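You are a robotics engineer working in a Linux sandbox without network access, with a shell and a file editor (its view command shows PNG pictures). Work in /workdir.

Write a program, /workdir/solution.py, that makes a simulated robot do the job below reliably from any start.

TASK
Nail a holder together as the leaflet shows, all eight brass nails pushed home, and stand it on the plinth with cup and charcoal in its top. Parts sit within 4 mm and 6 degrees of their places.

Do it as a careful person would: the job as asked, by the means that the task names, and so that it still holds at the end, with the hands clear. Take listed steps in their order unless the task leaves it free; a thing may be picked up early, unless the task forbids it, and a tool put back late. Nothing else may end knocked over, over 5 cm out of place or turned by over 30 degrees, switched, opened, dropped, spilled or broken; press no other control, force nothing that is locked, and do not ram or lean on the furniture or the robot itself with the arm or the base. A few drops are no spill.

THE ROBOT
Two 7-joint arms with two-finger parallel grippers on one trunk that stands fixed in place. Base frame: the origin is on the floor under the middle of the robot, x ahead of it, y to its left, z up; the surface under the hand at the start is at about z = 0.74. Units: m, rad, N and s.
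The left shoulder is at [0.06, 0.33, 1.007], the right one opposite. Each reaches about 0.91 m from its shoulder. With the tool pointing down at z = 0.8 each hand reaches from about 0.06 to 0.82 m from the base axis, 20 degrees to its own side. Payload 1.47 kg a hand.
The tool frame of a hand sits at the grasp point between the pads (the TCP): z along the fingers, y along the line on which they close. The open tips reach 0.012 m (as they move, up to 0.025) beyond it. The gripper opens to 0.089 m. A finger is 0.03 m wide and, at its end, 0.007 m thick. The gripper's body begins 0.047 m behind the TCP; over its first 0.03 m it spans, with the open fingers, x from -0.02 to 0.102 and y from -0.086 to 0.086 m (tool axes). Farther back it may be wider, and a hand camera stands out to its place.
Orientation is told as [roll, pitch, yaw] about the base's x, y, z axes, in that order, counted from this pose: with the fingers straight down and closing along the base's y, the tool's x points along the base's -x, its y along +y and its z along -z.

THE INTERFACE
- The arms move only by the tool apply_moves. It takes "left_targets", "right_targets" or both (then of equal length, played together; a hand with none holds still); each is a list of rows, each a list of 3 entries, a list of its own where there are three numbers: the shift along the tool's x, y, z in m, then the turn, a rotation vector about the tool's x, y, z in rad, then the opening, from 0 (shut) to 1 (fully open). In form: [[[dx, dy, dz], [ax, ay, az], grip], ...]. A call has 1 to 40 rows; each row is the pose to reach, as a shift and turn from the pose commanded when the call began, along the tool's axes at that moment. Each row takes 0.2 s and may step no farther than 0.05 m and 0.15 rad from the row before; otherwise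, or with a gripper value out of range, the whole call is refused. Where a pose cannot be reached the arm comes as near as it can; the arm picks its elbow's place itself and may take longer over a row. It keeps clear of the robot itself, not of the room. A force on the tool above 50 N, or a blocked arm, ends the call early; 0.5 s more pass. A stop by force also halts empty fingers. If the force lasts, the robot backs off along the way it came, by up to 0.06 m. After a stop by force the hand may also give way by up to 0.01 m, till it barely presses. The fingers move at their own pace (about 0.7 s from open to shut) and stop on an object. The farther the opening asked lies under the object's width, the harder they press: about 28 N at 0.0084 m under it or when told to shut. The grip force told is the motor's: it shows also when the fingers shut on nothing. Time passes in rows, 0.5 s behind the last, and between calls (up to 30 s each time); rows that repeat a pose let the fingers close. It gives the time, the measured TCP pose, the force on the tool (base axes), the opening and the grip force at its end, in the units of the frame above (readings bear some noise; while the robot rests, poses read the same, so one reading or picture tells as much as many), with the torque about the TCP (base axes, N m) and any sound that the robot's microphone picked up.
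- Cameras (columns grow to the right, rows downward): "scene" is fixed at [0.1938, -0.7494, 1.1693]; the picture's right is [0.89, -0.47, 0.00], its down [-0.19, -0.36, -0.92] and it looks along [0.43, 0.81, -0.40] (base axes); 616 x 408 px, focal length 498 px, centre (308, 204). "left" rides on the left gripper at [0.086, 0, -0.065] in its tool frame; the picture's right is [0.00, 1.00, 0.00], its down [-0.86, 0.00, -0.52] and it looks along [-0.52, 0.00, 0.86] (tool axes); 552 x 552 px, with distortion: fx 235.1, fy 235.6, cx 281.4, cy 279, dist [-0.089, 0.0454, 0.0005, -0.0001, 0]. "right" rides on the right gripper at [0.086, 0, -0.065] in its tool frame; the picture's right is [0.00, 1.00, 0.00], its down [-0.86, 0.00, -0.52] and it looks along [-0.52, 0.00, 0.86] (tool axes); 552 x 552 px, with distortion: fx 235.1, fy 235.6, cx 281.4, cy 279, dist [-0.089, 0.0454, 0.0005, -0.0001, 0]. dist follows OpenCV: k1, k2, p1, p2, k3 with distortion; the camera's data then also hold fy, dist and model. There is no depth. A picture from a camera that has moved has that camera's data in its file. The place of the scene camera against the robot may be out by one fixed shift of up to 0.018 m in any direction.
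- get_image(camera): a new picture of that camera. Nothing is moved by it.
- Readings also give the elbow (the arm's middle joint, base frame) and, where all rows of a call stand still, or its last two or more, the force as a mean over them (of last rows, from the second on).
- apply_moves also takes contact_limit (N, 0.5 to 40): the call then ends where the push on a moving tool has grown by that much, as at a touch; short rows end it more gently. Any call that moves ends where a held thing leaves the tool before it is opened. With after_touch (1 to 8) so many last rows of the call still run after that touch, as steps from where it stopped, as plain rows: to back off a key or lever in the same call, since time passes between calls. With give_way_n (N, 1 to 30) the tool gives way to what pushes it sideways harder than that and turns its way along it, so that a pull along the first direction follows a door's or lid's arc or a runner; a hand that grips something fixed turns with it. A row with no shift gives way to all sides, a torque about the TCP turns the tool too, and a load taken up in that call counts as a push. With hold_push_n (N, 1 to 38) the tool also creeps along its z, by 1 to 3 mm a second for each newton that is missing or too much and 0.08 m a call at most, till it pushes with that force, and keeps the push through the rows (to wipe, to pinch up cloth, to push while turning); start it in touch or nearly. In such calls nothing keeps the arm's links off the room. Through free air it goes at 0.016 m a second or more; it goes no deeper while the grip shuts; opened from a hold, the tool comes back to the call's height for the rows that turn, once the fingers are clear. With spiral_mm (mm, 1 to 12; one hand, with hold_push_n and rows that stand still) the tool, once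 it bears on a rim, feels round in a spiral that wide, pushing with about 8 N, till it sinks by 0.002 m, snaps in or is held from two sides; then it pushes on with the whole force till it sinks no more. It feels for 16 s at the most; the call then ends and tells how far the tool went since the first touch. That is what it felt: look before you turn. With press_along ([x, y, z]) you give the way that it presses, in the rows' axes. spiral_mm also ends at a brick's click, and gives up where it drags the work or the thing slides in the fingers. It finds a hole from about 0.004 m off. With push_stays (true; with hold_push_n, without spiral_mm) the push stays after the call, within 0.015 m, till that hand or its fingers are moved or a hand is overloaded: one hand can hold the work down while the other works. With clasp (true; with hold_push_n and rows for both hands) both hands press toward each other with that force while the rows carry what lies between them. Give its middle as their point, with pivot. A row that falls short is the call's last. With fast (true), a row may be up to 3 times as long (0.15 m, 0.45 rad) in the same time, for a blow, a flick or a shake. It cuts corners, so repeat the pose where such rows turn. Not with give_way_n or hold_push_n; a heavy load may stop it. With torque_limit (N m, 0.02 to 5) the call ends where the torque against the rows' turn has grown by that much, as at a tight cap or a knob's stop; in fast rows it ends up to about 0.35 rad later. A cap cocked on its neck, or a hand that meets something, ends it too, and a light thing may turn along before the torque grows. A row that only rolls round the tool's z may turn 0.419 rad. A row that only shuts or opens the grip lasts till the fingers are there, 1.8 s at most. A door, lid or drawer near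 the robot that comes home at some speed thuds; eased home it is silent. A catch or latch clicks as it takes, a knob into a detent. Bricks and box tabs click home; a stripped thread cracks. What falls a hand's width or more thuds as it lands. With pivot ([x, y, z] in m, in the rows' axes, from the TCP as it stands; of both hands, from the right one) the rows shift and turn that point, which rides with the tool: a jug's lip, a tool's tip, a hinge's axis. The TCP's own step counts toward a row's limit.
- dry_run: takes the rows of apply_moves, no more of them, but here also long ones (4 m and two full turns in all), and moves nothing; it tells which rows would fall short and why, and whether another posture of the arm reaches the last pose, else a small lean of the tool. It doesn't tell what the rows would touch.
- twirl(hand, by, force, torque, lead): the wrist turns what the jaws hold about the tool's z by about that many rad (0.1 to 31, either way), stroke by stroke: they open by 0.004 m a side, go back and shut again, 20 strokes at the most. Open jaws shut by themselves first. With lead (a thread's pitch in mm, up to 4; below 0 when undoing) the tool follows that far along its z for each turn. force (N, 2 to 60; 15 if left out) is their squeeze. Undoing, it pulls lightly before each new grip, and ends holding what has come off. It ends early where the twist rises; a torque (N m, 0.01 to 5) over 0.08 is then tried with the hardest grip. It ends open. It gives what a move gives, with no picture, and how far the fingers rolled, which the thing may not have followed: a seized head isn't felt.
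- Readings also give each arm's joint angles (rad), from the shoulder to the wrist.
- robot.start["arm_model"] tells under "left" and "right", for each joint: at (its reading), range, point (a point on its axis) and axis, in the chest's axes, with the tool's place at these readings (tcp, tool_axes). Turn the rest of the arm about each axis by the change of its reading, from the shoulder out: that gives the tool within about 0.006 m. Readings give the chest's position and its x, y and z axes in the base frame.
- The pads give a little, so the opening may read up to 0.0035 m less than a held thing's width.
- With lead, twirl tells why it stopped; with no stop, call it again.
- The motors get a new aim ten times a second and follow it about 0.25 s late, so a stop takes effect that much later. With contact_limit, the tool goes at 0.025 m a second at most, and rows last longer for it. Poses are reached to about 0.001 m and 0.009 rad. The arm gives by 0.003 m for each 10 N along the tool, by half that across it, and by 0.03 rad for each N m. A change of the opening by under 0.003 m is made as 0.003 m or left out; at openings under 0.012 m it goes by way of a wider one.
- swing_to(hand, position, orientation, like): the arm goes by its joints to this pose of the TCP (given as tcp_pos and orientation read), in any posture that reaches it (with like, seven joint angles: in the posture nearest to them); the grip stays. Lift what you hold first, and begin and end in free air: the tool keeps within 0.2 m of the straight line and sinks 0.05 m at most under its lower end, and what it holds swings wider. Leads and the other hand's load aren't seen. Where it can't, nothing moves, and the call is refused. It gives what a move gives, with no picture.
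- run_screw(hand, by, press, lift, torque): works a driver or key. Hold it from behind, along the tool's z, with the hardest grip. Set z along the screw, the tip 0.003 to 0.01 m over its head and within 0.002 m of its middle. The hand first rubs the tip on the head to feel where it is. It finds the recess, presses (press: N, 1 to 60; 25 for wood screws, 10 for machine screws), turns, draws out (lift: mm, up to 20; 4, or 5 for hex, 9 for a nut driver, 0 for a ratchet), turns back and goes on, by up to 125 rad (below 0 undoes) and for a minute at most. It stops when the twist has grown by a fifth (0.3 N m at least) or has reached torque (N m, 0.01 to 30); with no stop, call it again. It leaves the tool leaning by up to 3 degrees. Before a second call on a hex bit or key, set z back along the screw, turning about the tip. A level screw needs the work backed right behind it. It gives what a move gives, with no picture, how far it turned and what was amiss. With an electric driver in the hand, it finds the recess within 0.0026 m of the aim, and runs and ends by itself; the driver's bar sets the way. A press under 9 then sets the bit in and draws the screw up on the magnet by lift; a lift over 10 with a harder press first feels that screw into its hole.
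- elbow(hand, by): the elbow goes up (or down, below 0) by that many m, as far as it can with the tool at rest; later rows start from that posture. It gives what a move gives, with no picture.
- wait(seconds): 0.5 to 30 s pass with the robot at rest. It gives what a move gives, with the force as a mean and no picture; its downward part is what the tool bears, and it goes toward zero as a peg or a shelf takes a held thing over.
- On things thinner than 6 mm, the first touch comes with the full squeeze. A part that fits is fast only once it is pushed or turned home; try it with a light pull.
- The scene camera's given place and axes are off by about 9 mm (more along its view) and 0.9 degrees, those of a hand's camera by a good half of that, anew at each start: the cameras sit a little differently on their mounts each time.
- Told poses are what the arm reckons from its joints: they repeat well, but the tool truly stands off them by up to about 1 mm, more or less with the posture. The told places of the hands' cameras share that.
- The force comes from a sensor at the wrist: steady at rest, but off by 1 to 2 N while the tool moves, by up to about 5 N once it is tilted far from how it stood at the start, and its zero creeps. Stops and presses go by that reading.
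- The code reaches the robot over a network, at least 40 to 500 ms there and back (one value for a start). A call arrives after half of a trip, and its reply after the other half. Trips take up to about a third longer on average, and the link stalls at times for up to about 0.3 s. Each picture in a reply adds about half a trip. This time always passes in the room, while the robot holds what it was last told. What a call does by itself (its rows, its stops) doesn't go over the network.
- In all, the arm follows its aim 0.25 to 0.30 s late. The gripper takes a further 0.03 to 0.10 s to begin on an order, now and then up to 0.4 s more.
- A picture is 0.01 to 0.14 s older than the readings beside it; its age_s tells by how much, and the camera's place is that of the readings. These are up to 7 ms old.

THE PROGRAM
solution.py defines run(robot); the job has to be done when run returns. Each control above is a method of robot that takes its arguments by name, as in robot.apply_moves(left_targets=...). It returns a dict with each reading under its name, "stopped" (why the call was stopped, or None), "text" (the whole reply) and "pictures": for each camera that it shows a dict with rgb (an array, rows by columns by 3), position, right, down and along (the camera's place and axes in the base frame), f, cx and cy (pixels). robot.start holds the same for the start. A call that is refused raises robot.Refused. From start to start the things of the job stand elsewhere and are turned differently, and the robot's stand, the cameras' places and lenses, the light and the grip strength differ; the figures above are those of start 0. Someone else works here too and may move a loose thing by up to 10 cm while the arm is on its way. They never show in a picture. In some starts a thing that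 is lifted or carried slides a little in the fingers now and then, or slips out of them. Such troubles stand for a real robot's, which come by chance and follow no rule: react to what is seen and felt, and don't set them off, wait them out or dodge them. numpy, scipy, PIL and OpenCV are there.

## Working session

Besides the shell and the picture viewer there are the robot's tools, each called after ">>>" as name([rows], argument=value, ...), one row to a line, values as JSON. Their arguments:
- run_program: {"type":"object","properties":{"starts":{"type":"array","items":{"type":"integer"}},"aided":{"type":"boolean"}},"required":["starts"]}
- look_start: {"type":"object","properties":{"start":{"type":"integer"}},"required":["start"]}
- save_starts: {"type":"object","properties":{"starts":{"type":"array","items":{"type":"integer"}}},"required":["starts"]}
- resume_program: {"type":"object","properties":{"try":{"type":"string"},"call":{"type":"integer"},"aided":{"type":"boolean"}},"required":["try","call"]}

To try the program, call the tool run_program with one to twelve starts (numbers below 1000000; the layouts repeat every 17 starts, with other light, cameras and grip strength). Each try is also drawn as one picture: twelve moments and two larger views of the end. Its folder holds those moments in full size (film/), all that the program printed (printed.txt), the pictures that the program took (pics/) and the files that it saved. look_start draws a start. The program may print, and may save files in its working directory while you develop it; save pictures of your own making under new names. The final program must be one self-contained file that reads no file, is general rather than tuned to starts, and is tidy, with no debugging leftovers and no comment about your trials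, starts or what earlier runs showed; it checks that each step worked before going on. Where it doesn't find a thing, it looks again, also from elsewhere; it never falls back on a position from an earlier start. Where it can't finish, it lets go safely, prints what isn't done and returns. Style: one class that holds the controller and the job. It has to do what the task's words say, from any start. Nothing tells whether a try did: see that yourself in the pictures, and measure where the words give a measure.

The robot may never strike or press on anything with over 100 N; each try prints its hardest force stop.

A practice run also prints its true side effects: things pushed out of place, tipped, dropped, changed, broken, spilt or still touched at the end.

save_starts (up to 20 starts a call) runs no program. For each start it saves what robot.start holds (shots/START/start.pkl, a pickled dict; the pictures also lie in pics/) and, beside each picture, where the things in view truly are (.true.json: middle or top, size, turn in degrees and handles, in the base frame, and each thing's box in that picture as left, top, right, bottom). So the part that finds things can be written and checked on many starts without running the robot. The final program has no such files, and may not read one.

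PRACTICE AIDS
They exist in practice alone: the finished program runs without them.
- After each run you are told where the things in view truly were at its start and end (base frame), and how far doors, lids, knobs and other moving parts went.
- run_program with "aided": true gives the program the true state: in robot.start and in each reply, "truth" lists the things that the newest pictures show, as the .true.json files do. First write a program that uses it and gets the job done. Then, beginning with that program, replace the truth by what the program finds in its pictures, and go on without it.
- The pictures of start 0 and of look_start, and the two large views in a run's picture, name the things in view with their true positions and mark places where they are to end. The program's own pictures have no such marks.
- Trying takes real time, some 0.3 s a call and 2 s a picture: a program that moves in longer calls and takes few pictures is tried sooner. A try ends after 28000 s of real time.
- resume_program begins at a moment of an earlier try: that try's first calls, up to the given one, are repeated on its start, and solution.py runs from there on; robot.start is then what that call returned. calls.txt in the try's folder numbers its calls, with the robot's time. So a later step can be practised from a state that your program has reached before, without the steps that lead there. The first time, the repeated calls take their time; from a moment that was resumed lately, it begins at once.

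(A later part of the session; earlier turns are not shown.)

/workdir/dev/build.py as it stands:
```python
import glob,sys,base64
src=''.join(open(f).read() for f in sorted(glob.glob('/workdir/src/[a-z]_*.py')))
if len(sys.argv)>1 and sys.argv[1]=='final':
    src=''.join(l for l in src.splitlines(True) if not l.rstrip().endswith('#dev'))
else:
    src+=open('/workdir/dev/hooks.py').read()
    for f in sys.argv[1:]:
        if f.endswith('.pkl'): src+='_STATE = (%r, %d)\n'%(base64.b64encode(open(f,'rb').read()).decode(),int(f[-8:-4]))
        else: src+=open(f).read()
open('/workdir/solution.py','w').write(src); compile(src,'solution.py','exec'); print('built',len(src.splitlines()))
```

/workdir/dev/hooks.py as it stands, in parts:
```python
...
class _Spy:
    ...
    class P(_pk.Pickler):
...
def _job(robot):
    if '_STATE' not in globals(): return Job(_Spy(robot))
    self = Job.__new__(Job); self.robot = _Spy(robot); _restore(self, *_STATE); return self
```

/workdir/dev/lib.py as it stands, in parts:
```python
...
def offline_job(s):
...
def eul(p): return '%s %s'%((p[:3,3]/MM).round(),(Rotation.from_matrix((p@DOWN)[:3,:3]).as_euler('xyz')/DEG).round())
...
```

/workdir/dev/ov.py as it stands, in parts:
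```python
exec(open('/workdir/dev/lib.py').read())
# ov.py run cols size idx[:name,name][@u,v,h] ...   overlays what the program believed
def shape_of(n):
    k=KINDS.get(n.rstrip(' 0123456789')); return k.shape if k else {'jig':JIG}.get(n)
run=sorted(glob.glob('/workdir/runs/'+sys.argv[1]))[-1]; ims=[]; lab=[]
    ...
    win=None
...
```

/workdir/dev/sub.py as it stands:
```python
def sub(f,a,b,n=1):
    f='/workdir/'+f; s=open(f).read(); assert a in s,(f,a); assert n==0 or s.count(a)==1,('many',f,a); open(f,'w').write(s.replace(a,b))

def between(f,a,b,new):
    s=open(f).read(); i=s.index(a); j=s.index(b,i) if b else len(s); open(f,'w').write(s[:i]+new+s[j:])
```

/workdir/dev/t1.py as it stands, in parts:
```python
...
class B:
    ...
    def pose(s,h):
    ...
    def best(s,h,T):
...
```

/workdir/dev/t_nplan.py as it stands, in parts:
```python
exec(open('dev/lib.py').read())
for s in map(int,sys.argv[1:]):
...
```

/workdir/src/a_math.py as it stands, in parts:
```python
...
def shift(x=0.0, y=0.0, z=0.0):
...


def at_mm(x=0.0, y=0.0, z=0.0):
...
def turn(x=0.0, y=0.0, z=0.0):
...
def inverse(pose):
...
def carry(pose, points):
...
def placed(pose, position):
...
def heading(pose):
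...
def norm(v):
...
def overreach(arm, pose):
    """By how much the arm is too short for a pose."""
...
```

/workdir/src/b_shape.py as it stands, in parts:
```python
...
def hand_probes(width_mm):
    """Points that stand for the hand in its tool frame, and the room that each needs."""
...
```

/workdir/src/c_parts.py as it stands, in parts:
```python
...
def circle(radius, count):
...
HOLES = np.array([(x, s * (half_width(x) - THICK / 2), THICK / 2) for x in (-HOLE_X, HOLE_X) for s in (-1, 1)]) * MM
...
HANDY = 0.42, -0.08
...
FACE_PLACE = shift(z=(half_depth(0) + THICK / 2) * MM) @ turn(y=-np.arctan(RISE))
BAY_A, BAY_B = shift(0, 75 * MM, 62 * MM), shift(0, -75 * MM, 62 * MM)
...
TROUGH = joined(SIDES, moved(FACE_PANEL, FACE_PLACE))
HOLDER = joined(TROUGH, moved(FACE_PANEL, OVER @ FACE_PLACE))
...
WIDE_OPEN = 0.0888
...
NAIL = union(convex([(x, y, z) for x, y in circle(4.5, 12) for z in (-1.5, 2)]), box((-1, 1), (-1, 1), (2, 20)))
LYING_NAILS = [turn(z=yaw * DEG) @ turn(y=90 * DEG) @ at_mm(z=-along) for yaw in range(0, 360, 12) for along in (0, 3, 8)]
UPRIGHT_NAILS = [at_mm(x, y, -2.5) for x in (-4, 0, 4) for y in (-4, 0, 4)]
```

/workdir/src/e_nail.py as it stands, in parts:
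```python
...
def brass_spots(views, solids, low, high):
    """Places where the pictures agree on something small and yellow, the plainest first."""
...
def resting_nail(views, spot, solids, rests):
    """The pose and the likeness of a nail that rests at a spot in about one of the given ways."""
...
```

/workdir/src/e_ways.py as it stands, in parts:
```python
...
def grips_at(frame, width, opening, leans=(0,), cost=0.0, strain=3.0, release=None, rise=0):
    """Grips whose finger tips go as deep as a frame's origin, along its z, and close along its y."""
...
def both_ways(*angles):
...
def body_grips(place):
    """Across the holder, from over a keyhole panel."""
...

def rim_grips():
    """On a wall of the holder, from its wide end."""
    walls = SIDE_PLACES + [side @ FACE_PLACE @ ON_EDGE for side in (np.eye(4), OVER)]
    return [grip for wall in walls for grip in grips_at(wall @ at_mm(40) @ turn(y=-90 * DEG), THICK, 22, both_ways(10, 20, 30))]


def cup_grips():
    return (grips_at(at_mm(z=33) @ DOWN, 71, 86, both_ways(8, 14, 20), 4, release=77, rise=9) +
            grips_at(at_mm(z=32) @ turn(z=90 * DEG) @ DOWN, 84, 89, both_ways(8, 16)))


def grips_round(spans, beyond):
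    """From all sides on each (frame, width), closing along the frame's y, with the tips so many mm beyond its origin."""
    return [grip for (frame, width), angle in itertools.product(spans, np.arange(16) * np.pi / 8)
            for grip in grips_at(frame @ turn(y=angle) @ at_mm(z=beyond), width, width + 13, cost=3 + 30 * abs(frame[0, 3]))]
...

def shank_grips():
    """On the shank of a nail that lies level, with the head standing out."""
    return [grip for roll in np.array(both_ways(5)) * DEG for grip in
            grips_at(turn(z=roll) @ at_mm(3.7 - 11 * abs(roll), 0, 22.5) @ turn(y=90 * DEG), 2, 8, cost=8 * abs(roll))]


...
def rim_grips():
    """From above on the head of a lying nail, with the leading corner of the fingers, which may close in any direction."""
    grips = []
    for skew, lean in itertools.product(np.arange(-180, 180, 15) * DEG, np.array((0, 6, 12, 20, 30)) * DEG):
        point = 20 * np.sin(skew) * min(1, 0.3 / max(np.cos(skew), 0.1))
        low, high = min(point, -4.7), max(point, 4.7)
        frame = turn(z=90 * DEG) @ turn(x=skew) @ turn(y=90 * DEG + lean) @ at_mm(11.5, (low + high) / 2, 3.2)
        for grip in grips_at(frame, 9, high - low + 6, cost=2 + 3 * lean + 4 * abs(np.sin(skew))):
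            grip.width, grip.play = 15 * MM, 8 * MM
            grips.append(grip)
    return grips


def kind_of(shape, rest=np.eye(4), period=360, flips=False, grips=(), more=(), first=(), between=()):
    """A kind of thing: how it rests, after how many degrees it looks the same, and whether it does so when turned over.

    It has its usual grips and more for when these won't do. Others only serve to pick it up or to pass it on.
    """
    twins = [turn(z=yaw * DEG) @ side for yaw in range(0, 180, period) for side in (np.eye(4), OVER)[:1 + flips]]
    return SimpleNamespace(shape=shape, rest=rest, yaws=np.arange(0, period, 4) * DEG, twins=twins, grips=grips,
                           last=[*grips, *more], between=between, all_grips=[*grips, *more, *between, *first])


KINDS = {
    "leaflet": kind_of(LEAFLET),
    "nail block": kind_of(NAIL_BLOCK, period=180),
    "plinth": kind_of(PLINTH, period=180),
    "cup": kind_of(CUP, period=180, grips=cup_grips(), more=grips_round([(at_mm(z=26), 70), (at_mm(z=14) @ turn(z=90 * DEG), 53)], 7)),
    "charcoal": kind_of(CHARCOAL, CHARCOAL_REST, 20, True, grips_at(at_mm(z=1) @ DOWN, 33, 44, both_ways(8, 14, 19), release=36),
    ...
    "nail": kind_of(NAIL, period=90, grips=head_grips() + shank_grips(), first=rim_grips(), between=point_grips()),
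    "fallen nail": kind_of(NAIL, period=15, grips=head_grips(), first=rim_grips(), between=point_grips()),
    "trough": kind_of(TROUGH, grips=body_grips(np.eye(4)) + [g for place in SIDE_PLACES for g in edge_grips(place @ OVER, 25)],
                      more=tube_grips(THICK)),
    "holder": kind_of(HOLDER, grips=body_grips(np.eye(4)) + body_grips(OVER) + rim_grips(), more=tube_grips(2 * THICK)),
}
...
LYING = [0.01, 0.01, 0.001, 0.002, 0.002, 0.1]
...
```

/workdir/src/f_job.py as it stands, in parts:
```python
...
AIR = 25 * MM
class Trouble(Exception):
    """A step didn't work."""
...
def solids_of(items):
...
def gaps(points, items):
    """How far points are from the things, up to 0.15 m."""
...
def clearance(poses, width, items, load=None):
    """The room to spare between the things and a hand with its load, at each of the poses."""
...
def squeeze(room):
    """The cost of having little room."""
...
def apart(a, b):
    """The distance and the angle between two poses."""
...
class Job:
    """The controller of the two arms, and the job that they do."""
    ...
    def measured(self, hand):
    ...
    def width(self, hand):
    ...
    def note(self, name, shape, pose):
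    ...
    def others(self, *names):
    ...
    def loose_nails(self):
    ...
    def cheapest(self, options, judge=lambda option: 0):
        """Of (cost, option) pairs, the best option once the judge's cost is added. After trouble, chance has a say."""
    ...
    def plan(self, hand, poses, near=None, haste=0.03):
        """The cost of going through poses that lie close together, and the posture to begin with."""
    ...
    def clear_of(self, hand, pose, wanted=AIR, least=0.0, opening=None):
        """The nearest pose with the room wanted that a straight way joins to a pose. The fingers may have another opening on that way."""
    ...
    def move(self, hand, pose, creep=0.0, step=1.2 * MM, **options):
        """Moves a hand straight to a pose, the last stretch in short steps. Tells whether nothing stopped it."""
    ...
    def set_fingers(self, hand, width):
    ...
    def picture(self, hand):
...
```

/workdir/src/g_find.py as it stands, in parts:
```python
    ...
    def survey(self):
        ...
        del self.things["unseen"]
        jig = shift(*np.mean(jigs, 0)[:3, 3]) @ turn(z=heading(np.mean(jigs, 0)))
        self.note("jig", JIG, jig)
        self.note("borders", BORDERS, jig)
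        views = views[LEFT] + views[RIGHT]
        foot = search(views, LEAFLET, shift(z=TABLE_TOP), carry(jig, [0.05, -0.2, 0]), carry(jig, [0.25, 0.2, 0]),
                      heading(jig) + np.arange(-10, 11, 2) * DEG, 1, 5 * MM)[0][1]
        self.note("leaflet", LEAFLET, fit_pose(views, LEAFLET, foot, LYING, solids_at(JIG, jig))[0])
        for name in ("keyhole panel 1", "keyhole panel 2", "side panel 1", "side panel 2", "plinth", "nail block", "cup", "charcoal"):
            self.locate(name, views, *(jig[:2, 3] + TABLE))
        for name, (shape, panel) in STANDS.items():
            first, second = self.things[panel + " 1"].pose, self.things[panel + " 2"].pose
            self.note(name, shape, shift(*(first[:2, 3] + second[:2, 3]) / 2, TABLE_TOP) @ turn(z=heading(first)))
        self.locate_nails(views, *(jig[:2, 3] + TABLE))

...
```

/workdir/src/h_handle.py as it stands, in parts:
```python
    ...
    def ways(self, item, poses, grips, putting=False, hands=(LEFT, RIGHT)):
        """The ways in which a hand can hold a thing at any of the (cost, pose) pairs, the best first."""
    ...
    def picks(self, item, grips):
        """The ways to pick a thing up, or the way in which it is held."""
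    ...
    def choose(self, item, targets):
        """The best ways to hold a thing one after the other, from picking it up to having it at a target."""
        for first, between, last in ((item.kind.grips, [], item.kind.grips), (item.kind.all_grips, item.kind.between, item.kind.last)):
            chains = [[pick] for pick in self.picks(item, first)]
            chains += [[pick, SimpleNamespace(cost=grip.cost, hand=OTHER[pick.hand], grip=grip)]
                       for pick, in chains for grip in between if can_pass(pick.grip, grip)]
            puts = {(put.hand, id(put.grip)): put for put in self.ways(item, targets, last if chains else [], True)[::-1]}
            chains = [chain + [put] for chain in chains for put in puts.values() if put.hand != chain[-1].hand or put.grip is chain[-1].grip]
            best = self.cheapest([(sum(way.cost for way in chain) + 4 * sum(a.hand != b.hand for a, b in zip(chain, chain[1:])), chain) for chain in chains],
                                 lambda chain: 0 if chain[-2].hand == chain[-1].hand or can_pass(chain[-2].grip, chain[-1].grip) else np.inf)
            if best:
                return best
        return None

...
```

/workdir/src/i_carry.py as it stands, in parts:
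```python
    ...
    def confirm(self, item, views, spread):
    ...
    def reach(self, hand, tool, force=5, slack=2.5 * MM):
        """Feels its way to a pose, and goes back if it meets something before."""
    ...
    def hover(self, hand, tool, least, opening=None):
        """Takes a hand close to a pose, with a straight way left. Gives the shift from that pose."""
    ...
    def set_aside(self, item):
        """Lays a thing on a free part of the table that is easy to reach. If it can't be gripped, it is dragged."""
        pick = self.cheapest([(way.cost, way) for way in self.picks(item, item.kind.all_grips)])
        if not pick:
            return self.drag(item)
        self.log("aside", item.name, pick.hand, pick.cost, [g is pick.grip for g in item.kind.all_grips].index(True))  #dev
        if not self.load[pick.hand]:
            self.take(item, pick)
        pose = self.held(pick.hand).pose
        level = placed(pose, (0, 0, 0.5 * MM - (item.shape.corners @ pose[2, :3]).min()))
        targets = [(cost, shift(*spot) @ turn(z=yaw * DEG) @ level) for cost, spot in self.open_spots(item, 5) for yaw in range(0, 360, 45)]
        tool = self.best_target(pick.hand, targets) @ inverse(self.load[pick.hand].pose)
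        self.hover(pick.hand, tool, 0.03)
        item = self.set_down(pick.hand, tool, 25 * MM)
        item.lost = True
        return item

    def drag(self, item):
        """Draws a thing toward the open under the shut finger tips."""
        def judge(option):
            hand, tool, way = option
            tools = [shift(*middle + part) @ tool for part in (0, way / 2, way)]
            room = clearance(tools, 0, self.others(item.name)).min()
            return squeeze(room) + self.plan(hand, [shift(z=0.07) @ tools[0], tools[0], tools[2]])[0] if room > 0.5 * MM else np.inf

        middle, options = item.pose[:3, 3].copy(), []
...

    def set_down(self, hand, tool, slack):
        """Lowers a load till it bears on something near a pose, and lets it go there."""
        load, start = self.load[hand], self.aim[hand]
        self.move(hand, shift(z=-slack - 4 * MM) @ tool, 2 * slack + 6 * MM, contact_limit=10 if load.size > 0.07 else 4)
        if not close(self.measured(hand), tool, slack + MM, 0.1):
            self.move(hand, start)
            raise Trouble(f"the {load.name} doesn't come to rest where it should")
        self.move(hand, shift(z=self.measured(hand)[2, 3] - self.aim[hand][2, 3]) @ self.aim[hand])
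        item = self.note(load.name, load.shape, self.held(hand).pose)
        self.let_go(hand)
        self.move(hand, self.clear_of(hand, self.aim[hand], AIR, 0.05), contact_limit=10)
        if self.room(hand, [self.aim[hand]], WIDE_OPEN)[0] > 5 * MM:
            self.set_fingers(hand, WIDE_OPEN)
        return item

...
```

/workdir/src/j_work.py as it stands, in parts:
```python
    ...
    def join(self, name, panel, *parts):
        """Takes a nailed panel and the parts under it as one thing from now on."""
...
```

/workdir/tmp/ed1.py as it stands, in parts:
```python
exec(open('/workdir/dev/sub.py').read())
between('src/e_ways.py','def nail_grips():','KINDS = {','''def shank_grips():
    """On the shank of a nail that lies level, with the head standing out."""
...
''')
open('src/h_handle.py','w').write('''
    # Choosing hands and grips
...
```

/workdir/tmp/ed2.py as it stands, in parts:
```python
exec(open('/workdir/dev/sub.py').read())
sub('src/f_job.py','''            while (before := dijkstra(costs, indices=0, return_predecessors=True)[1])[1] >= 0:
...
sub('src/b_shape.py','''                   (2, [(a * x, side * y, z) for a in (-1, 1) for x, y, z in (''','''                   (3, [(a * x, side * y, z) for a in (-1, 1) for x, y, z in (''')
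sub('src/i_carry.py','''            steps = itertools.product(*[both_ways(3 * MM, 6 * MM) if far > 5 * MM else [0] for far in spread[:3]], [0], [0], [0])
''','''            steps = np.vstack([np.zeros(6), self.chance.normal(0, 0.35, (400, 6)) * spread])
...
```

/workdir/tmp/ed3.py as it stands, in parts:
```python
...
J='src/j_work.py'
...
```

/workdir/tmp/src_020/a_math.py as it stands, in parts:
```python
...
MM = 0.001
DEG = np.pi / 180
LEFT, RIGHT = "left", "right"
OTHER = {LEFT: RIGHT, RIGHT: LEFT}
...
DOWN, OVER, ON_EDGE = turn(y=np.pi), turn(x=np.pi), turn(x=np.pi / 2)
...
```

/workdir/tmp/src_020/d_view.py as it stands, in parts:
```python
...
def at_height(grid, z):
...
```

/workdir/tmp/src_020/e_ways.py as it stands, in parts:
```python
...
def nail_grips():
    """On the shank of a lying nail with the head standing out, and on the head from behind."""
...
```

```bash
cd /workdir && cat > dev/t_hard.py <<'EOF'
exec(open('dev/lib.py').read())
for s in map(int,sys.argv[1:]):
    self=offline_job(s); T=self.things; J=T['jig'].pose
    self.note('trough',TROUGH,J@BAY_A)
    for k in ('side panel 1','side panel 2','keyhole panel 1'): del T[k]
    for n in self.loose_nails():
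        if self.picks(n,n.kind.grips): continue
        W=self.picks(n,n.kind.all_grips); rel=inverse(J)@n.pose
        near=sorted((gaps(n.pose[None,:3,3],[o])[0],o.name) for o in self.others(n.name,'table'))[:2]
        G=n.kind.all_grips; i0=len(G)-240; best=[]
        for i,g in enumerate(G[i0:]):
            tool=n.pose@n.kind.twins[1]@g.tool
            if clearance([tool],g.opening,[T['table']])[0]<-MM: tool=n.pose@turn(z=-np.pi/2)@g.tool; f='!'
            else: f=''
            r=min((clearance([tool],g.opening,[o])[0],o.name) for o in self.others(n.name,'table'))
            best.append((round(r[0]/MM,1),r[1],-180+15*(i//10),(0,6,12,20,30)[i%10//2],f,round(min(overreach(a,tool) for a in self.arm.values())/MM)))
        print(s,n.name,(rel[:2,3]/MM).round(),round(np.arctan2(rel[1,2],rel[0,2])/DEG),[(round(a/MM),b) for a,b in near],len(W),'%.1f g%d'%(W[0].cost,[g is W[0].grip for g in G].index(True)-i0) if W else '',*[' '.join(map(str,b)) for b in sorted(best)[-1:]],flush=True)
EOF
dev/T dev/t_hard.py 0 1 2 3 4 5 6 7 8 -- 9 10 11 12 13 14 15 16
```

```text
1 nail 3 [ -56. -232.] -119 [(26, 'nail block'), (33, 'plinth')] 0  10.1 plinth 60 30 ! -282
1 nail 4 [-123. -115.] -31 [(17, 'jig'), (54, 'nail 1')] 0  11.8 jig -30 0 ! -248
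1 nail 6 [  68. -178.] 178 [(21, 'plinth'), (29, 'jig')] 0  4.8 jig -90 30 ! -110
2 nail 6 [100. -68.] -119 [(12, 'jig'), (21, 'leaflet')] 0  -2.5 jig 60 0 ! -97
2 nail 8 [  69. -158.] -13 [(8, 'jig'), (27, 'plinth')] 0  0.4 plinth -105 0 ! -85
3 nail 1 [-179. -250.] 82 [(17, 'nail block'), (22, 'nail 3')] 0  7.8 nail 3 90 0 ! -308
4 nail 4 [-204. -309.] -16 [(39, 'nail block'), (95, 'charcoal')] 0  31.4 nail block -15 0 ! -510
5 nail 8 [-121. -444.] 171 [(5, 'nail block'), (56, 'cup')] 0  -0.8 nail block 75 0 ! -428
7 nail 8 [-139.   24.] -71 [(33, 'jig'), (45, 'nail 6')] 0  13.2 jig -45 0 ! -332
8 nail 6 [  55. -165.] 39 [(16, 'jig'), (48, 'leaflet')] 0  8.5 jig -45 6 ! -90
8 nail 7 [-119.  -72.] 60 [(13, 'jig'), (50, 'nail 3')] 0  8.2 jig 60 0 ! -294
10 nail 6 [ 184. -304.] 121 [(49, 'nail 8'), (61, 'leaflet')] 0  25.9 nail 8 -165 20 ! 7
11 nail 6 [ -64. -168.] 132 [(19, 'jig'), (47, 'nail block')] 0  10.9 jig 30 0 ! -191
12 nail 3 [-137. -128.] 69 [(31, 'jig'), (31, 'nail 4')] 0  12.7 jig 45 0 ! -123
12 nail 6 [-122.   32.] 38 [(16, 'jig'), (46, 'trough')] 0  10.1 jig 45 0 ! -171
12 nail 8 [  87. -156.] -39 [(7, 'jig'), (26, 'leaflet')] 0  0.7 leaflet -165 0 ! 108
13 nail 1 [-143. -179.] -126 [(36, 'nail block'), (37, 'jig')] 0  19.3 nail block -60 12 ! -211
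13 nail 4 [ -43. -303.] 155 [(35, 'cup'), (38, 'nail block')] 0  16.4 nail block -15 30 ! -270
13 nail 5 [-178. -283.] -60 [(17, 'nail block'), (84, 'nail 1')] 0  11.9 nail block -60 0 ! -299
13 nail 6 [ 196. -311.] 75 [(77, 'charcoal'), (83, 'leaflet')] 0  36.5 leaflet -15 0 ! 30
14 nail 5 [  93. -228.] 138 [(21, 'leaflet'), (34, 'plinth')] 0  6.5 plinth 135 6 ! -29
15 nail 3 [-125. -190.] -119 [(15, 'nail block'), (35, 'nail 4')] 0  9.7 nail block -30 0 ! -224
16 nail 3 [   4. -162.] 153 [(13, 'jig'), (40, 'nail 2')] 0  7.3 jig 60 0 ! -104
```

```bash
cd /workdir && sed -i 's/frame = turn(z=90 \* DEG) @ turn(x=skew)/frame = turn(z=-90 * DEG) @ turn(x=skew)/' src/e_ways.py && dev/T dev/t_hard.py 0 1 2 3 4 5 6 7 8 -- 9 10 11 12 13 14 15 16
```

```text
1 nail 3 [ -56. -232.] -119 [(26, 'nail block'), (33, 'plinth')] 241 2.0 g120 10.1 plinth 60 30  -282
1 nail 4 [-123. -115.] -31 [(17, 'jig'), (54, 'nail 1')] 42 2.0 g121 11.8 jig -30 0  -248
1 nail 6 [  68. -178.] 178 [(21, 'plinth'), (29, 'jig')] 54 5.8 g106 4.8 jig -90 30  -110
2 nail 6 [100. -68.] -119 [(12, 'jig'), (21, 'leaflet')] 0  -2.5 jig 60 0  -97
2 nail 8 [  69. -158.] -13 [(8, 'jig'), (27, 'plinth')] 8 11.4 g50 0.4 plinth -105 0  -85
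3 nail 1 [-179. -250.] 82 [(17, 'nail block'), (22, 'nail 3')] 106 6.0 g161 7.8 nail 3 90 0  -308
4 nail 4 [-204. -309.] -16 [(39, 'nail block'), (95, 'charcoal')] 430 4.1 g129 31.4 nail block -15 0  -510
5 nail 8 [-121. -444.] 171 [(5, 'nail block'), (56, 'cup')] 0  -0.8 nail block 75 0  -428
7 nail 8 [-139.   24.] -71 [(33, 'jig'), (45, 'nail 6')] 176 4.0 g100 13.2 jig -45 0  -332
8 nail 6 [  55. -165.] 39 [(16, 'jig'), (48, 'leaflet')] 26 4.8 g110 8.5 jig -45 6  -90
8 nail 7 [-119.  -72.] 60 [(13, 'jig'), (50, 'nail 3')] 14 5.1 g150 8.2 jig 60 0  -294
10 nail 6 [ 184. -304.] 121 [(49, 'nail 8'), (61, 'leaflet')] 52 3.1 g120 25.9 nail 8 -165 20  7
11 nail 6 [ -64. -168.] 132 [(19, 'jig'), (47, 'nail block')] 58 2.0 g120 10.9 jig 30 0  -191
12 nail 3 [-137. -128.] 69 [(31, 'jig'), (31, 'nail 4')] 184 2.0 g120 12.7 jig 45 0  -123
12 nail 6 [-122.   32.] 38 [(16, 'jig'), (46, 'trough')] 12 2.7 g120 10.1 jig 45 0  -171
12 nail 8 [  87. -156.] -39 [(7, 'jig'), (26, 'leaflet')] 0  0.7 leaflet -165 0  108
13 nail 1 [-143. -179.] -126 [(36, 'nail block'), (37, 'jig')] 386 2.0 g121 19.3 nail block -60 12  -211
13 nail 4 [ -43. -303.] 155 [(35, 'cup'), (38, 'nail block')] 400 2.0 g1 16.4 nail block -15 30  -270
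13 nail 5 [-178. -283.] -60 [(17, 'nail block'), (84, 'nail 1')] 100 4.0 g101 11.9 nail block -60 0  -299
13 nail 6 [ 196. -311.] 75 [(77, 'charcoal'), (83, 'leaflet')] 32 3.9 g8 36.5 leaflet -15 0  30
14 nail 5 [  93. -228.] 138 [(21, 'leaflet'), (34, 'plinth')] 47 2.6 g1 6.5 plinth 135 6  -29
15 nail 3 [-125. -190.] -119 [(15, 'nail block'), (35, 'nail 4')] 94 3.0 g121 9.7 nail block -30 0  -224
16 nail 3 [   4. -162.] 153 [(13, 'jig'), (40, 'nail 2')] 58 5.5 g161 7.3 jig 60 0  -104
```

```bash
cd /workdir && cat > dev/x_rim.py <<'EOF'
def run(robot):
    self=_job(robot); hand=RIGHT; self.snapped=False
    nails=sorted(self.loose_nails(),key=lambda n:-gaps(n.pose[None,:3,3],self.others(n.name,'table'))[0])[:6]
    tests=[(60,0,11.5),(90,0,11.5),(120,0,11.5),(0,30,11.5),(30,0,11.5),(60,-2,13.5),
           (0,0,11.5),(30,0,11.5),(45,0,11.5),(60,0,11.5),(75,0,11.5),(90,0,11.5),(105,0,11.5),(120,0,11.5),(150,0,11.5),(180,0,11.5),(0,12,11.5),(0,30,11.5),(180,20,11.5),(45,20,11.5),(90,20,11.5),(135,20,11.5),(0,-2,13.5),(60,0,6),(90,0,0),(45,0,6)]
    for k,(sk,le,off) in enumerate(tests):
      for item in nails[k%6:]+nails[:k%6]:
        skew,lean=sk*DEG,le*DEG
        point = 20 * np.sin(skew) * min(1, (17.5-off)/20 / max(np.cos(skew), 0.1)); low, high = min(point, -4.7), max(point, 4.7)
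        G=grips_at(turn(x=skew) @ turn(y=90 * DEG + lean) @ at_mm(off, (low + high) / 2, 3.2),9,high-low+6)
        W=self.ways(item,[(0,item.pose)],G,False,[hand])
        if not W: continue
        grip=W[0].grip
        try:
            self.set_fingers(hand,WIDE_OPEN); offset=self.hover(hand,item.pose@grip.tool,0.04,grip.opening)
            self.confirm(item,[self.picture(hand)],LYING); tool=item.pose@grip.tool
            tr=min([t for t in self.robot.truth if 'nail' in t['name'] and 'block' not in t['name']],key=lambda t:norm(np.array(t['centre'])-item.pose[:3,3]))
            self.opening[hand]=grip.opening; self.move(hand,offset@tool); self.reach(hand,shift(z=-3.5*MM)@tool,3,6*MM)
            w=self.set_fingers(hand,0); self.move(hand,shift(z=12*MM)@self.aim[hand]); w2=self.width(hand)
            self.picture(hand); t2=[t for t in self.robot.truth if 'nail' in t['name'] and 'block' not in t['name'] and norm(np.array(t['centre'])-item.pose[:3,3])<.025]
            self.move(hand,shift(z=-11*MM)@self.aim[hand],6*MM)
            self.set_fingers(hand,grip.opening); self.move(hand,offset@tool); self.set_fingers(hand,WIDE_OPEN); v=self.picture(hand)
            sol=solids_of(o for o in self.others('table') if o.shape is not NAIL); c=item.pose[:2,3]
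            spot=min((s for _,s in brass_spots([v],sol,c-.04,c+.04)),key=lambda s:norm(s[:2]-c))
            (a,la),(b,lb)=[resting_nail([v],spot,sol,r) for r in (LYING_NAILS,UPRIGHT_NAILS)]
            print(sk,le,off,'z',tr['centre'][2],'w %.1f %.1f'%(w/MM,w2/MM),[t['centre'][2] for t in t2],'moved %.0f turned %.0f like %.2f %.2f'%(norm(a[:2,3]-c)/MM,apart(a,item.pose)[1]/DEG,la,lb))
            item.pose=a
        except (Trouble,ValueError) as e: print(sk,le,off,e); item.lost=False
        break
      else: print(sk,le,off,'no way')
EOF
grep "STATE" runs/020_start4/log.txt | head -3; python3 dev/build.py dev/x_rim.py runs/020_start4/state0025.pkl
```

```text
#25 38s === STATE 25 after find the things
#42 101s === STATE 42 after stand side panel 1 in bay A
#61 143s === STATE 61 after stand side panel 2 in bay A
built 2094
```

>>> resume_program(try="020_start4", call=25, aided=true)

```text
start 4: the program ran to its end; ended at 504 s after 332 calls; force stops 0; side effects: none; picture: runs/022_start4/film.png
truly, at the start (base frame, m): small plinth middle [0.305, 0.037, 0.76], turned -8.0 degrees; drilled side panel middle [0.359, 0.286, 0.78], turned -99.0 degrees; drilled side panel middle [0.312, 0.294, 0.78], turned -99.0 degrees; drilled keyhole panel middle [0.498, 0.289, 0.764], turned 179.0 degrees; drilled keyhole panel middle [0.5, 0.414, 0.764], turned 179.0 degrees; tin cup middle [0.602, -0.26, 0.76], turned -100.0 degrees; charcoal tablet middle [0.302, -0.4, 0.748], turned -149.0 degrees; brass dome nail middle [0.527, -0.173, 0.744], turned -132.0 degrees; brass dome nail middle [0.291, -0.293, 0.744], turned -16.0 degrees; brass dome nail middle [0.439, -0.459, 0.744], turned 161.0 degrees; brass dome nail middle [0.533,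 -0.225, 0.744], turned 133.0 degrees; brass dome nail middle [0.47, -0.223, 0.744], turned 168.0 degrees; brass dome nail middle [0.441, -0.168, 0.744], turned -63.0 degrees; brass dome nail middle [0.441, -0.268, 0.744], turned 112.0 degrees; brass dome nail middle [0.668, -0.354, 0.744], turned 66.0 degrees; leaflet middle [0.699, 0.044, 0.873], turned -89.0 degrees
truly, at the end (base frame, m): small plinth middle [0.305, 0.037, 0.76], turned -8.0 degrees; drilled side panel middle [0.359, 0.286, 0.78], turned -99.0 degrees; drilled side panel middle [0.312, 0.294, 0.78], turned -99.0 degrees; drilled keyhole panel middle [0.498, 0.289, 0.764], turned 179.0 degrees; drilled keyhole panel middle [0.5, 0.414, 0.764], turned 179.0 degrees; tin cup middle [0.602, -0.26, 0.76], turned -100.0 degrees; charcoal tablet middle [0.302, -0.4, 0.748], turned -149.0 degrees; brass dome nail middle [0.295, -0.3, 0.743], turned -90.0 degrees; brass dome nail middle [0.422, -0.396, 0.744], turned -164.0 degrees; brass dome nail middle [0.533, -0.225, 0.744], turned 133.0 degrees; brass dome nail middle [0.416, -0.293, 0.744], turned 31.0 degrees; brass dome nail middle [0.678, -0.349, 0.743], turned -48.0 degrees; panel rest middle [0.499, 0.349, 0.75], turned -91.0 degrees; slotted block middle [0.335, 0.29, 0.754], turned -99.0 degrees; nail block middle [0.362, -0.27, 0.746], turned -90.0 degrees; brass thumb nut middle [0.48, 0.65, 0.747], turned -90.0 degrees
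60 0 11.5 z 0.744 w 0.0 0.0 [] moved 40 turned 51 like 0.94 0.66
90 0 11.5 z 0.744 w 21.6 21.6 [0.756] moved 2 turned 0 like 0.92 0.69
120 0 11.5 z 0.744 w 1.5 1.5 [0.76] moved 13 turned 60 like 0.90 0.96
0 30 11.5 z 0.744 w 8.8 8.8 [0.756] moved 2 turned 3 like 0.94 0.74
30 0 11.5 z 0.744 w 9.2 9.2 [0.756] moved 1 turned 3 like 0.96 0.80
60 -2 13.5 z 0.743 w 4.4 4.4 [0.757] moved 5 turned 37 like 0.90 0.71
0 0 11.5 z 0.744 w 8.8 8.8 [0.756] moved 2 turned 1 like 0.95 0.96
30 0 11.5 z 0.744 w 8.8 8.8 [0.756] moved 1 turned 10 like 0.87 0.81
45 0 11.5 z 0.743 w 8.0 8.0 [0.756] moved 1 turned 2 like 0.96 0.77
60 0 11.5 z 0.743 w 8.0 8.0 [0.755] moved 4 turned 3 like 0.92 0.82
75 0 11.5 z 0.744 w 4.4 4.4 [0.756] moved 9 turned 15 like 0.92 0.63
90 0 11.5 z 0.744 w 21.6 21.6 [0.756] moved 1 turned 1 like 0.96 0.70
105 0 11.5 z 0.744 w 21.3 21.3 [0.756] moved 0 turned 3 like 0.89 0.65
120 0 11.5 z 0.743 w 4.8 4.8 [0.751] moved 8 turned 17 like 0.92 0.76
150 0 11.5 z 0.744 w 9.2 9.2 [0.756] moved 2 turned 17 like 0.92 0.91
180 0 11.5 z 0.743 w 8.8 8.8 [0.755] moved 1 turned 1 like 0.90 0.72
0 12 11.5 z 0.744 w 8.8 8.8 [0.756] moved 4 turned 0 like 0.94 0.92
0 30 11.5 z 0.744 w 8.8 8.8 [0.756] moved 1 turned 0 like 0.95 0.80
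180 20 11.5 z 0.744 w 8.8 8.8 [0.757] moved 1 turned 0 like 0.96 0.92
45 20 11.5 z 0.743 w 8.3 8.3 [0.755] moved 0 turned 7 like 0.92 0.86
90 20 11.5 z 0.743 w 8.3 7.7 [0.751] moved 44 turned 93 like 0.90 0.76
135 20 11.5 z 0.743 w 9.2 9.2 [0.755] moved 6 turned 10 like 0.84 0.76
0 -2 13.5 z 0.744 w 8.8 8.8 [0.757] moved 0 turned 0 like 0.95 0.95
60 0 6 z 0.744 w 9.2 9.2 [0.756] moved 6 turned 38 like 0.93 0.74
90 0 0 z 0.743 w 8.0 0.0 [0.743] moved 18 turned 7 like 0.91 0.63
45 0 6 z 0.743 w 9.2 9.2 [0.755] moved 4 turned 14 like 0.85 0.79
```

```bash
cd /workdir && cat > tmp/ed3.py <<'EOF'
exec(open('/workdir/dev/sub.py').read())
between('src/e_ways.py','def rim_grips():','def kind_of(','''def rim_grips():
    """From above on the head of a lying nail, with the leading corner of the fingers, which may close in any direction."""
    grips, corners = [], [(lean, 11.5, lean / 20) for lean in (0, 6, 12, 20, 30)] + [(-2.5, 13.5, 3)]
    for skew, (lean, aside, cost) in itertools.product(np.arange(-180, 180, 10) * DEG, corners):
        point = 20 * np.sin(skew) * min(1, 0.3 / max(np.cos(skew), 0.1))
        low, high = min(point, -4.7), max(point, 4.7)
        frame = turn(z=-90 * DEG) @ turn(x=skew) @ turn(y=(90 + lean) * DEG) @ at_mm(aside, (low + high) / 2, 3.2)
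        for grip in grips_at(frame, 9, high - low + 6, cost=2 + cost + 2 * abs(np.sin(skew)) + 6 * np.sin(skew) ** 6):
            grip.width, grip.play = 13 * MM, 10 * MM
            grips.append(grip)
    return grips


''')
between('src/i_carry.py','    def drag(','    def set_down(','''    def push(self, item):
        """Pushes a thing toward the open with the shut finger tips."""
        def judge(option):
            hand, tool, way = option
            tools = [shift(*middle + part * way) @ tool for part in np.linspace(0, 1, 5)]
            room = min(clearance([shift(z=2 * MM) @ tool for tool in tools], 0, others).min(), 3 * clearance(tools[:1], 0, [item])[0])
            return squeeze(room) + self.plan(hand, [shift(z=0.07) @ tools[0], tools[0], tools[-1]])[0] if room > 0.5 * MM else np.inf

        middle, others, options = item.pose[:3, 3].copy(), self.others(item.name, "table"), []
        body = carry(item.pose, item.shape.corners) - middle
        foot = body[body[:, 2] < body[:, 2].min() + 10 * MM]
        for direction in at_height(np.array(circle(1, 24)), 0):
            room = np.array([gaps(middle + far * direction + body * (1, 1, 0.3), others).min() for far in (0.005, 0.01, 0.02, 0.04)])
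            cost = 200 * (0.03 - room).clip(0).mean() + (-room).clip(0).sum() / MM + 30 * norm((middle + 0.04 * direction)[:2] - HANDY)
            for roll, lean, yaw, aside, back in self.chance.uniform((-0.6, -0.6, -np.pi, -0.007, 0.002), (0.6, 0.6, np.pi, 0.007, 0.01), (250, 5)):
                tool = turn(roll, lean) @ turn(z=yaw) @ DOWN
                tips = carry(tool, hand_probes(0)[0])
                tips = tips[tips[:, 2] < tips[:, 2].min() + 6 * MM]
                offset = np.r_[-tips[:, :2].mean(0), body[:, 2].min() - tips[:, 2].min()] + aside * np.cross(direction, (0, 0, 1))
                offset += ((foot @ direction).min() - ((tips + offset) @ direction).max() - back) * direction
                options += [(cost + 4 * np.hypot(roll, lean) + abs(aside) / 0.004, (hand, shift(*offset) @ tool, (0.04 + back) * direction)) for hand in OTHER]
        best = self.cheapest(options, judge)
        if best is None:
            raise Trouble(f"there is no way to shift the {item.name}")
        hand, tool, way = best
        self.log("push", item.name, hand, tool @ DOWN, way / MM, judge(best))  #dev
        self.set_fingers(hand, WIDE_OPEN)
        offset = self.hover(hand, shift(*middle) @ tool, 0.04, MM)
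        self.confirm(item, [self.picture(hand)], LYING)
        tool, item.lost = shift(*item.pose[:3, 3]) @ tool, True
        self.opening[hand] = 0
        self.move(hand, offset @ tool)
        self.reach(hand, shift(z=-3 * MM) @ tool, 3, 6 * MM)
        self.move(hand, shift(z=MM) @ placed(tool, self.measured(hand)[:3, 3]))
        self.move(hand, shift(*way) @ self.aim[hand], 1, 2 * MM, contact_limit=8)
        self.move(hand, self.clear_of(hand, self.aim[hand], AIR, 0.05), contact_limit=15)
        return item

''')
sub('src/i_carry.py','return self.drag(item)','return self.push(item)')
sub('src/i_carry.py',"it is dragged.","it is pushed.")
sub('src/h_handle.py','for pick in self.picks(item, first)]','for pick in self.picks(item, first)[:80]]')
EOF
python3 tmp/ed3.py; cat > dev/t_hard.py <<'EOF'
exec(open('dev/lib.py').read())
class Stop(Exception): pass
def lg(self,*a):
    if a[0]=='push': print('   push',a[2],eul(a[3]@DOWN),a[4].round(),round(a[5],1)); raise Stop
Job.log=lg
for s in map(int,sys.argv[1:]):
    self=offline_job(s); T=self.things; J=T['jig'].pose
    self.note('trough',TROUGH,J@BAY_A)
    for k in ('side panel 1','side panel 2','keyhole panel 1'): del T[k]
    for n in self.loose_nails():
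        if self.picks(n,n.kind.grips): continue
        t=time.time(); W=self.picks(n,n.kind.all_grips); rel=inverse(J)@n.pose; G=n.kind.all_grips; i0=len(G)-432
        def d(w): i=[g is w.grip for g in G].index(True)-i0; return '%s %.1f skew %d c%d room %.1f'%(w.hand[0],w.cost,-180+10*(i//12),i%12//2,clearance([w.pose@w.grip.tool],w.grip.opening,self.others(n.name,'table'))[0]/MM)
        print(s,n.name,(rel[:2,3]/MM).round(),round(np.arctan2(rel[1,2],rel[0,2])/DEG),len(W),[d(w) for w in W[:2]],'%.0fs'%(time.time()-t),flush=True)
        if not W or W[0].cost>9:
            try: self.push(n)
            except (Stop,Trouble) as e: print('  ',e,'%.0fs'%(time.time()-t))
EOF
dev/T dev/t_hard.py 2 5 -- 12 16; cat > dev/t_far.py <<'EOF'
exec(open('dev/lib.py').read())
for s in (12,16):
    self=offline_job(s); T=self.things; J=T['jig'].pose
    for bay,k in ((BAY_B,2),(BAY_B,3),(BAY_A,2)):
        self.note('holder',HOLDER,J@bay); mouth=J@bay@FACE_PLACE@shift(*HOLES[k])@OVER; G=KINDS['fallen nail'].grips
        W=self.ways(T['nail 1'],[(0,mouth@turn(z=y*DEG)@at_mm(z=-7)) for y in range(0,360,15)],G,True)
        print(s,(mouth[:3,3]/MM).round(),['%s %.1f yaw %d lean %d'%(w.hand[0],w.cost,round(heading(inverse(mouth)@w.pose)/DEG),both_ways(8,16,24)[[g is w.grip for g in G].index(True)//2]) for w in W[:8:2]])
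EOF
python3 dev/t_far.py
```

```text
Traceback (most recent call last):
  File "/workdir/dev/t_hard.py", line 1, in <module>
    exec(open('dev/lib.py').read())
    ~~~~^^^^^^^^^^^^^^^^^^^^^^^^^^^
  File "<string>", line 3, in <module>
  File "<string>", line 953, in <module>
NameError: name 'cup_grips' is not defined. Did you mean: 'rim_grips'?
Traceback (most recent call last):
  File "/workdir/dev/t_hard.py", line 1, in <module>
    exec(open('dev/lib.py').read())
    ~~~~^^^^^^^^^^^^^^^^^^^^^^^^^^^
  File "<string>", line 3, in <module>
  File "<string>", line 953, in <module>
NameError: name 'cup_grips' is not defined. Did you mean: 'rim_grips'?Traceback (most recent call last):
  File "/workdir/dev/t_far.py", line 1, in <module>
    exec(open('dev/lib.py').read())
    ~~~~^^^^^^^^^^^^^^^^^^^^^^^^^^^
  File "<string>", line 3, in <module>
  File "<string>", line 953, in <module>
NameError: name 'cup_grips' is not defined. Did you mean: 'rim_grips'?
```

```bash
cd /workdir && cat > tmp/fix.py <<'EOF'
exec(open('/workdir/dev/sub.py').read())
old=open('tmp/src_020/e_ways.py').read(); mid=old[old.index('def rim_grips():'):old.index('def nail_grips():')].replace('def rim_grips','def wall_grips')
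e=open('tmp/ed1.py').read(); mid+=e[e.index('def shank_grips():'):e.index('def rim_grips():')]
sub('src/e_ways.py','def rim_grips():',mid+'def rim_grips():')
sub('src/e_ways.py','body_grips(OVER) + rim_grips()','body_grips(OVER) + wall_grips()')
EOF
python3 tmp/fix.py; grep -n "^def " src/e_ways.py | tr '\n' ' '; dev/T dev/t_hard.py 2 5 -- 12 16; python3 dev/t_far.py
```

```text
6:def grips_at(frame, width, opening, leans=(0,), cost=0.0, strain=3.0, release=None, rise=0): 18:def both_ways(*angles): 22:def edge_grips(place, depth): 28:def face_panel_grips(): 32:def body_grips(place): 37:def wall_grips(): 43:def cup_grips(): 48:def grips_round(spans, beyond): 54:def panel_grips(half, xs, place=np.eye(4)): 61:def tube_grips(depth): 67:def shank_grips(): 73:def head_grips(): 79:def point_grips(): 85:def rim_grips(): 98:def kind_of(shape, rest=np.eye(4), period=360, flips=False, grips=(), more=(), first=(), between=()): 2 nail 6 [100. -68.] -119 0 [] 2s
   there is no way to shift the nail 6 203s
2 nail 8 [  69. -158.] -13 14 ['l 11.5 skew -100 c0 room 1.5', 'r 11.5 skew -100 c0 room 1.5'] 2s
   there is no way to shift the nail 8 197s
5 nail 8 [-121. -444.] 171 6 ['r 15.5 skew 80 c5 room 2.7', 'r 15.5 skew 80 c5 room 2.7'] 1s
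   push left [-23.  -8.  24.] [20. 16. 96.] [43.  0.  0.] 2.0
    54s
12 nail 3 [-137. -128.] 69 322 ['r 2.0 skew 0 c0 room 9.0', 'l 2.0 skew 0 c0 room 9.0'] 6s
12 nail 6 [-122.   32.] 38 27 ['l 2.4 skew 10 c0 room 5.6', 'l 2.7 skew 0 c0 room 3.9'] 2s
12 nail 8 [  87. -156.] -39 0 [] 2s
   there is no way to shift the nail 8 188s
16 nail 3 [   4. -162.] 153 93 ['r 4.8 skew 50 c0 room 4.9', 'r 4.8 skew 50 c0 room 4.9'] 3s
12 [783.  54. 841.] []
12 [783. 138. 841.] ['l 6.7 yaw 105 lean -8', 'l 6.8 yaw 120 lean -8', 'l 6.8 yaw 90 lean -8', 'l 7.0 yaw -45 lean 8']
12 [783. 204. 841.] ['l 6.3 yaw 105 lean -8', 'l 6.3 yaw -90 lean 8', 'l 6.3 yaw 120 lean -8', 'l 6.4 yaw 75 lean -8']
16 [685. -46. 841.] ['r 1.6 yaw 30 lean 0', 'r 1.6 yaw 180 lean 0', 'r 1.6 yaw 15 lean 0', 'r 1.6 yaw 165 lean 0']
16 [685.  38. 841.] ['l 1.6 yaw 165 lean 0', 'l 1.6 yaw -30 lean 0', 'l 1.6 yaw -165 lean 0', 'l 1.6 yaw 180 lean 0']
16 [684. 104. 841.] ['l 1.5 yaw 150 lean 0', 'l 1.5 yaw -165 lean 0', 'l 1.5 yaw -90 lean 0', 'l 1.5 yaw -15 lean 0']
```

```bash
cd /workdir && cat > tmp/t.py <<'EOF'
exec(open('dev/lib.py').read())
self=offline_job(2); T=self.things; J=T['jig'].pose; n=T['nail 6']; G=n.kind.all_grips; i0=len(G)-432
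print('leaflet',(inverse(J)@T['leaflet'].pose)[:2,3]/MM,heading(T['leaflet'].pose)/DEG,heading(J)/DEG)
for i,g in enumerate(G[i0:]):
    tool=n.pose@n.kind.twins[1]@g.tool; P,R=hand_probes(int(round(g.opening/MM))); o=[]
    for it in self.others(n.name):
        d=gaps(carry(tool,P),[it])-R
        if d.min()<.004: o.append((round(d.min()/MM,1),it.name,(P[d.argmin()]/MM).round().tolist()))
    if min(o)[0]>-4.5: print(-180+10*(i//12),i%12//2,eul(inverse(J)@tool),o,[round(self.plan(h,[shift(z=.07)@tool,tool],haste=0)[0],1) for h in OTHER])
EOF
python3 tmp/t.py | sed 's/np.float64//g'; ls runs/020_start2/film | head -3; python3 dev/ov.py 020_start2 3 500 5 6 7
```

```text
leaflet [122.96201289 -13.78916843] 0.0 -0.0284019959966316
-30 1 [100. -59.  27.] [-0. -6. 91.] [((1.0), 'table', [13.0, -14.0, 25.0]), ((-4.1), 'jig', [89.0, 0.0, -82.0]), ((-2.6), 'leaflet', [9.0, -57.0, -37.0])] [(0.0), (0.7)]
-30 2 [100. -61.  28.] [  0.  12. -89.] [((0.9), 'table', [-13.0, 14.0, 25.0]), ((-4.4), 'jig', [-51.0, -16.0, -80.0]), ((-3.1), 'leaflet', [-9.0, 57.0, -37.0])] [(0.0), (0.1)]
-30 2 [100. -61.  28.] [ -0. -12.  91.] [((0.9), 'table', [13.0, -14.0, 25.0]), ((-2.7), 'jig', [-14.0, 14.0, 23.0]), ((-3.1), 'leaflet', [9.0, -57.0, -37.0])] [(0.0), (0.1)]
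-30 3 [100. -64.  29.] [  0.  20. -89.] [((0.9), 'table', [-13.0, 14.0, 25.0]), ((-4.4), 'jig', [-40.0, -16.0, -80.0]), ((-4.2), 'leaflet', [-9.0, 57.0, -37.0])] [(0.0), (0.0)]
-30 3 [100. -64.  29.] [ -0. -20.  91.] [((0.9), 'table', [13.0, -14.0, 25.0]), ((-2.6), 'jig', [16.0, 14.0, 17.0]), ((-4.2), 'leaflet', [9.0, -57.0, -37.0])] [(0.0), (0.0)]
-20 0 [102. -56.  26.] [  0.  -0. -99.] [((1.2), 'table', [13.0, 14.0, 25.0]), ((-3.8), 'jig', [22.0, -25.0, -70.0]), ((-4.4), 'leaflet', [9.0, 57.0, -37.0])] [(0.0), inf]
-20 1 [102. -59.  27.] [  0.   6. -99.] [((1.0), 'table', [-13.0, 14.0, 25.0]), ((-3.2), 'jig', [-16.0, -14.0, 17.0]), ((-3.0), 'leaflet', [9.0, 57.0, -37.0])] [(0.0), (0.6)]
-20 1 [102. -59.  27.] [-0. -6. 81.] [((1.0), 'table', [13.0, -14.0, 25.0]), ((-3.9), 'jig', [89.0, 0.0, -82.0]), ((-3.0), 'leaflet', [-9.0, -57.0, -37.0])] [(0.0), (0.6)]
-20 2 [101. -61.  28.] [ -0. -12.  81.] [((0.9), 'table', [13.0, -14.0, 25.0]), ((-3.2), 'jig', [16.0, 14.0, 17.0]), ((-1.6), 'leaflet', [-9.0, -57.0, -37.0])] [(0.0), (0.0)]
-20 3 [101. -65.  29.] [ -0. -20.  81.] [((0.9), 'table', [13.0, -14.0, 25.0]), ((-3.3), 'jig', [16.0, 14.0, 17.0]), ((-0.9), 'leaflet', [9.0, -57.0, -37.0])] [(0.0), (0.0)]
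-20 4 [100. -69.  29.] [  0.  30. -99.] [((0.9), 'table', [-13.0, 14.0, 25.0]), ((-3.7), 'jig', [-23.0, -12.0, -77.0]), ((-1.6), 'leaflet', [-9.0, 57.0, -37.0])] [(0.1), (0.1)]
-20 4 [100. -69.  29.] [ -0. -30.  81.] [((0.9), 'table', [13.0, -14.0, 25.0]), ((-3.7), 'jig', [23.0, 12.0, -77.0]), ((-1.6), 'leaflet', [9.0, -57.0, -37.0])] [(0.1), (0.1)]
-10 1 [103. -59.  27.] [   0.    6. -109.] [((1.0), 'table', [-13.0, 14.0, 25.0]), ((-3.3), 'jig', [-16.0, -14.0, 17.0]), ((-3.0), 'leaflet', [9.0, 57.0, -37.0])] [(0.0), (0.5)]
-10 2 [102. -61.  28.] [ -0. -12.  71.] [((0.9), 'table', [13.0, -8.0, 25.0]), ((-3.5), 'jig', [16.0, 14.0, 17.0]), ((-0.6), 'leaflet', [-9.0, -57.0, -37.0])] [(0.0), (0.0)]
-10 3 [101. -65.  29.] [ -0. -20.  71.] [((0.9), 'table', [13.0, -14.0, 25.0]), ((-3.6), 'jig', [16.0, 14.0, 17.0]), ((2.0), 'leaflet', [-9.0, -57.0, -37.0])] [(0.0), (0.0)]
0 2 [104. -62.  28.] [ -0. -12.  61.] [((0.9), 'table', [13.0, -8.0, 25.0]), ((-3.6), 'jig', [70.0, 0.0, -100.0]), ((0.9), 'leaflet', [-13.0, -14.0, 25.0])] [(0.0), (0.0)]
0 3 [102. -65.  29.] [ -0. -20.  61.] [((0.9), 'table', [13.0, -8.0, 25.0]), ((-3.5), 'jig', [16.0, 14.0, 17.0]), ((2.8), 'leaflet', [-13.0, -14.0, 25.0])] [(0.1), (0.0)]
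10 3 [102. -65.  29.] [ -0. -20.  51.] [((0.9), 'table', [13.0, 8.0, 25.0]), ((-2.8), 'jig', [16.0, 14.0, 17.0]), ((1.0), 'leaflet', [-13.0, -14.0, 25.0])] [(0.1), (0.1)]
20 3 [103. -66.  29.] [   0.   20. -139.] [((0.9), 'table', [-13.0, -14.0, 25.0]), ((-3.8), 'jig', [-23.0, 25.0, -77.0]), ((-0.2), 'leaflet', [13.0, 14.0, 25.0])] [(0.1), (0.0)]
20 3 [103. -66.  29.] [ -0. -20.  41.] [((0.9), 'table', [13.0, 14.0, 25.0]), ((-3.8), 'jig', [23.0, -25.0, -77.0]), ((-0.2), 'leaflet', [-13.0, -14.0, 25.0])] [(0.1), (0.4)]
60 0 [112. -70.  26.] [-0. -0.  1.] [((1.2), 'table', [-13.0, 18.0, 25.0]), ((-2.5), 'jig', [23.0, 50.0, -77.0]), ((-1.5), 'leaflet', [-16.0, 12.0, 21.0])] [(0.1), inf]
60 5 [115. -70.  26.] [-0.  2.  1.] [((0.0), 'table', [-13.0, 18.0, 25.0]), ((3.2), 'jig', [23.0, 50.0, -77.0]), ((-1.6), 'leaflet', [-16.0, 18.0, 17.0])] [(0.1), inf]
70 5 [114. -76.  26.] [-0.  2. -9.] [((0.2), 'table', [-13.0, 20.0, 25.0]), ((-3.9), 'jig', [22.0, -50.0, -70.0]), ((-2.6), 'leaflet', [-16.0, 20.0, 21.0])] [(0.3), inf]
00_0s.png
01_38s.png
02_107s.png
```

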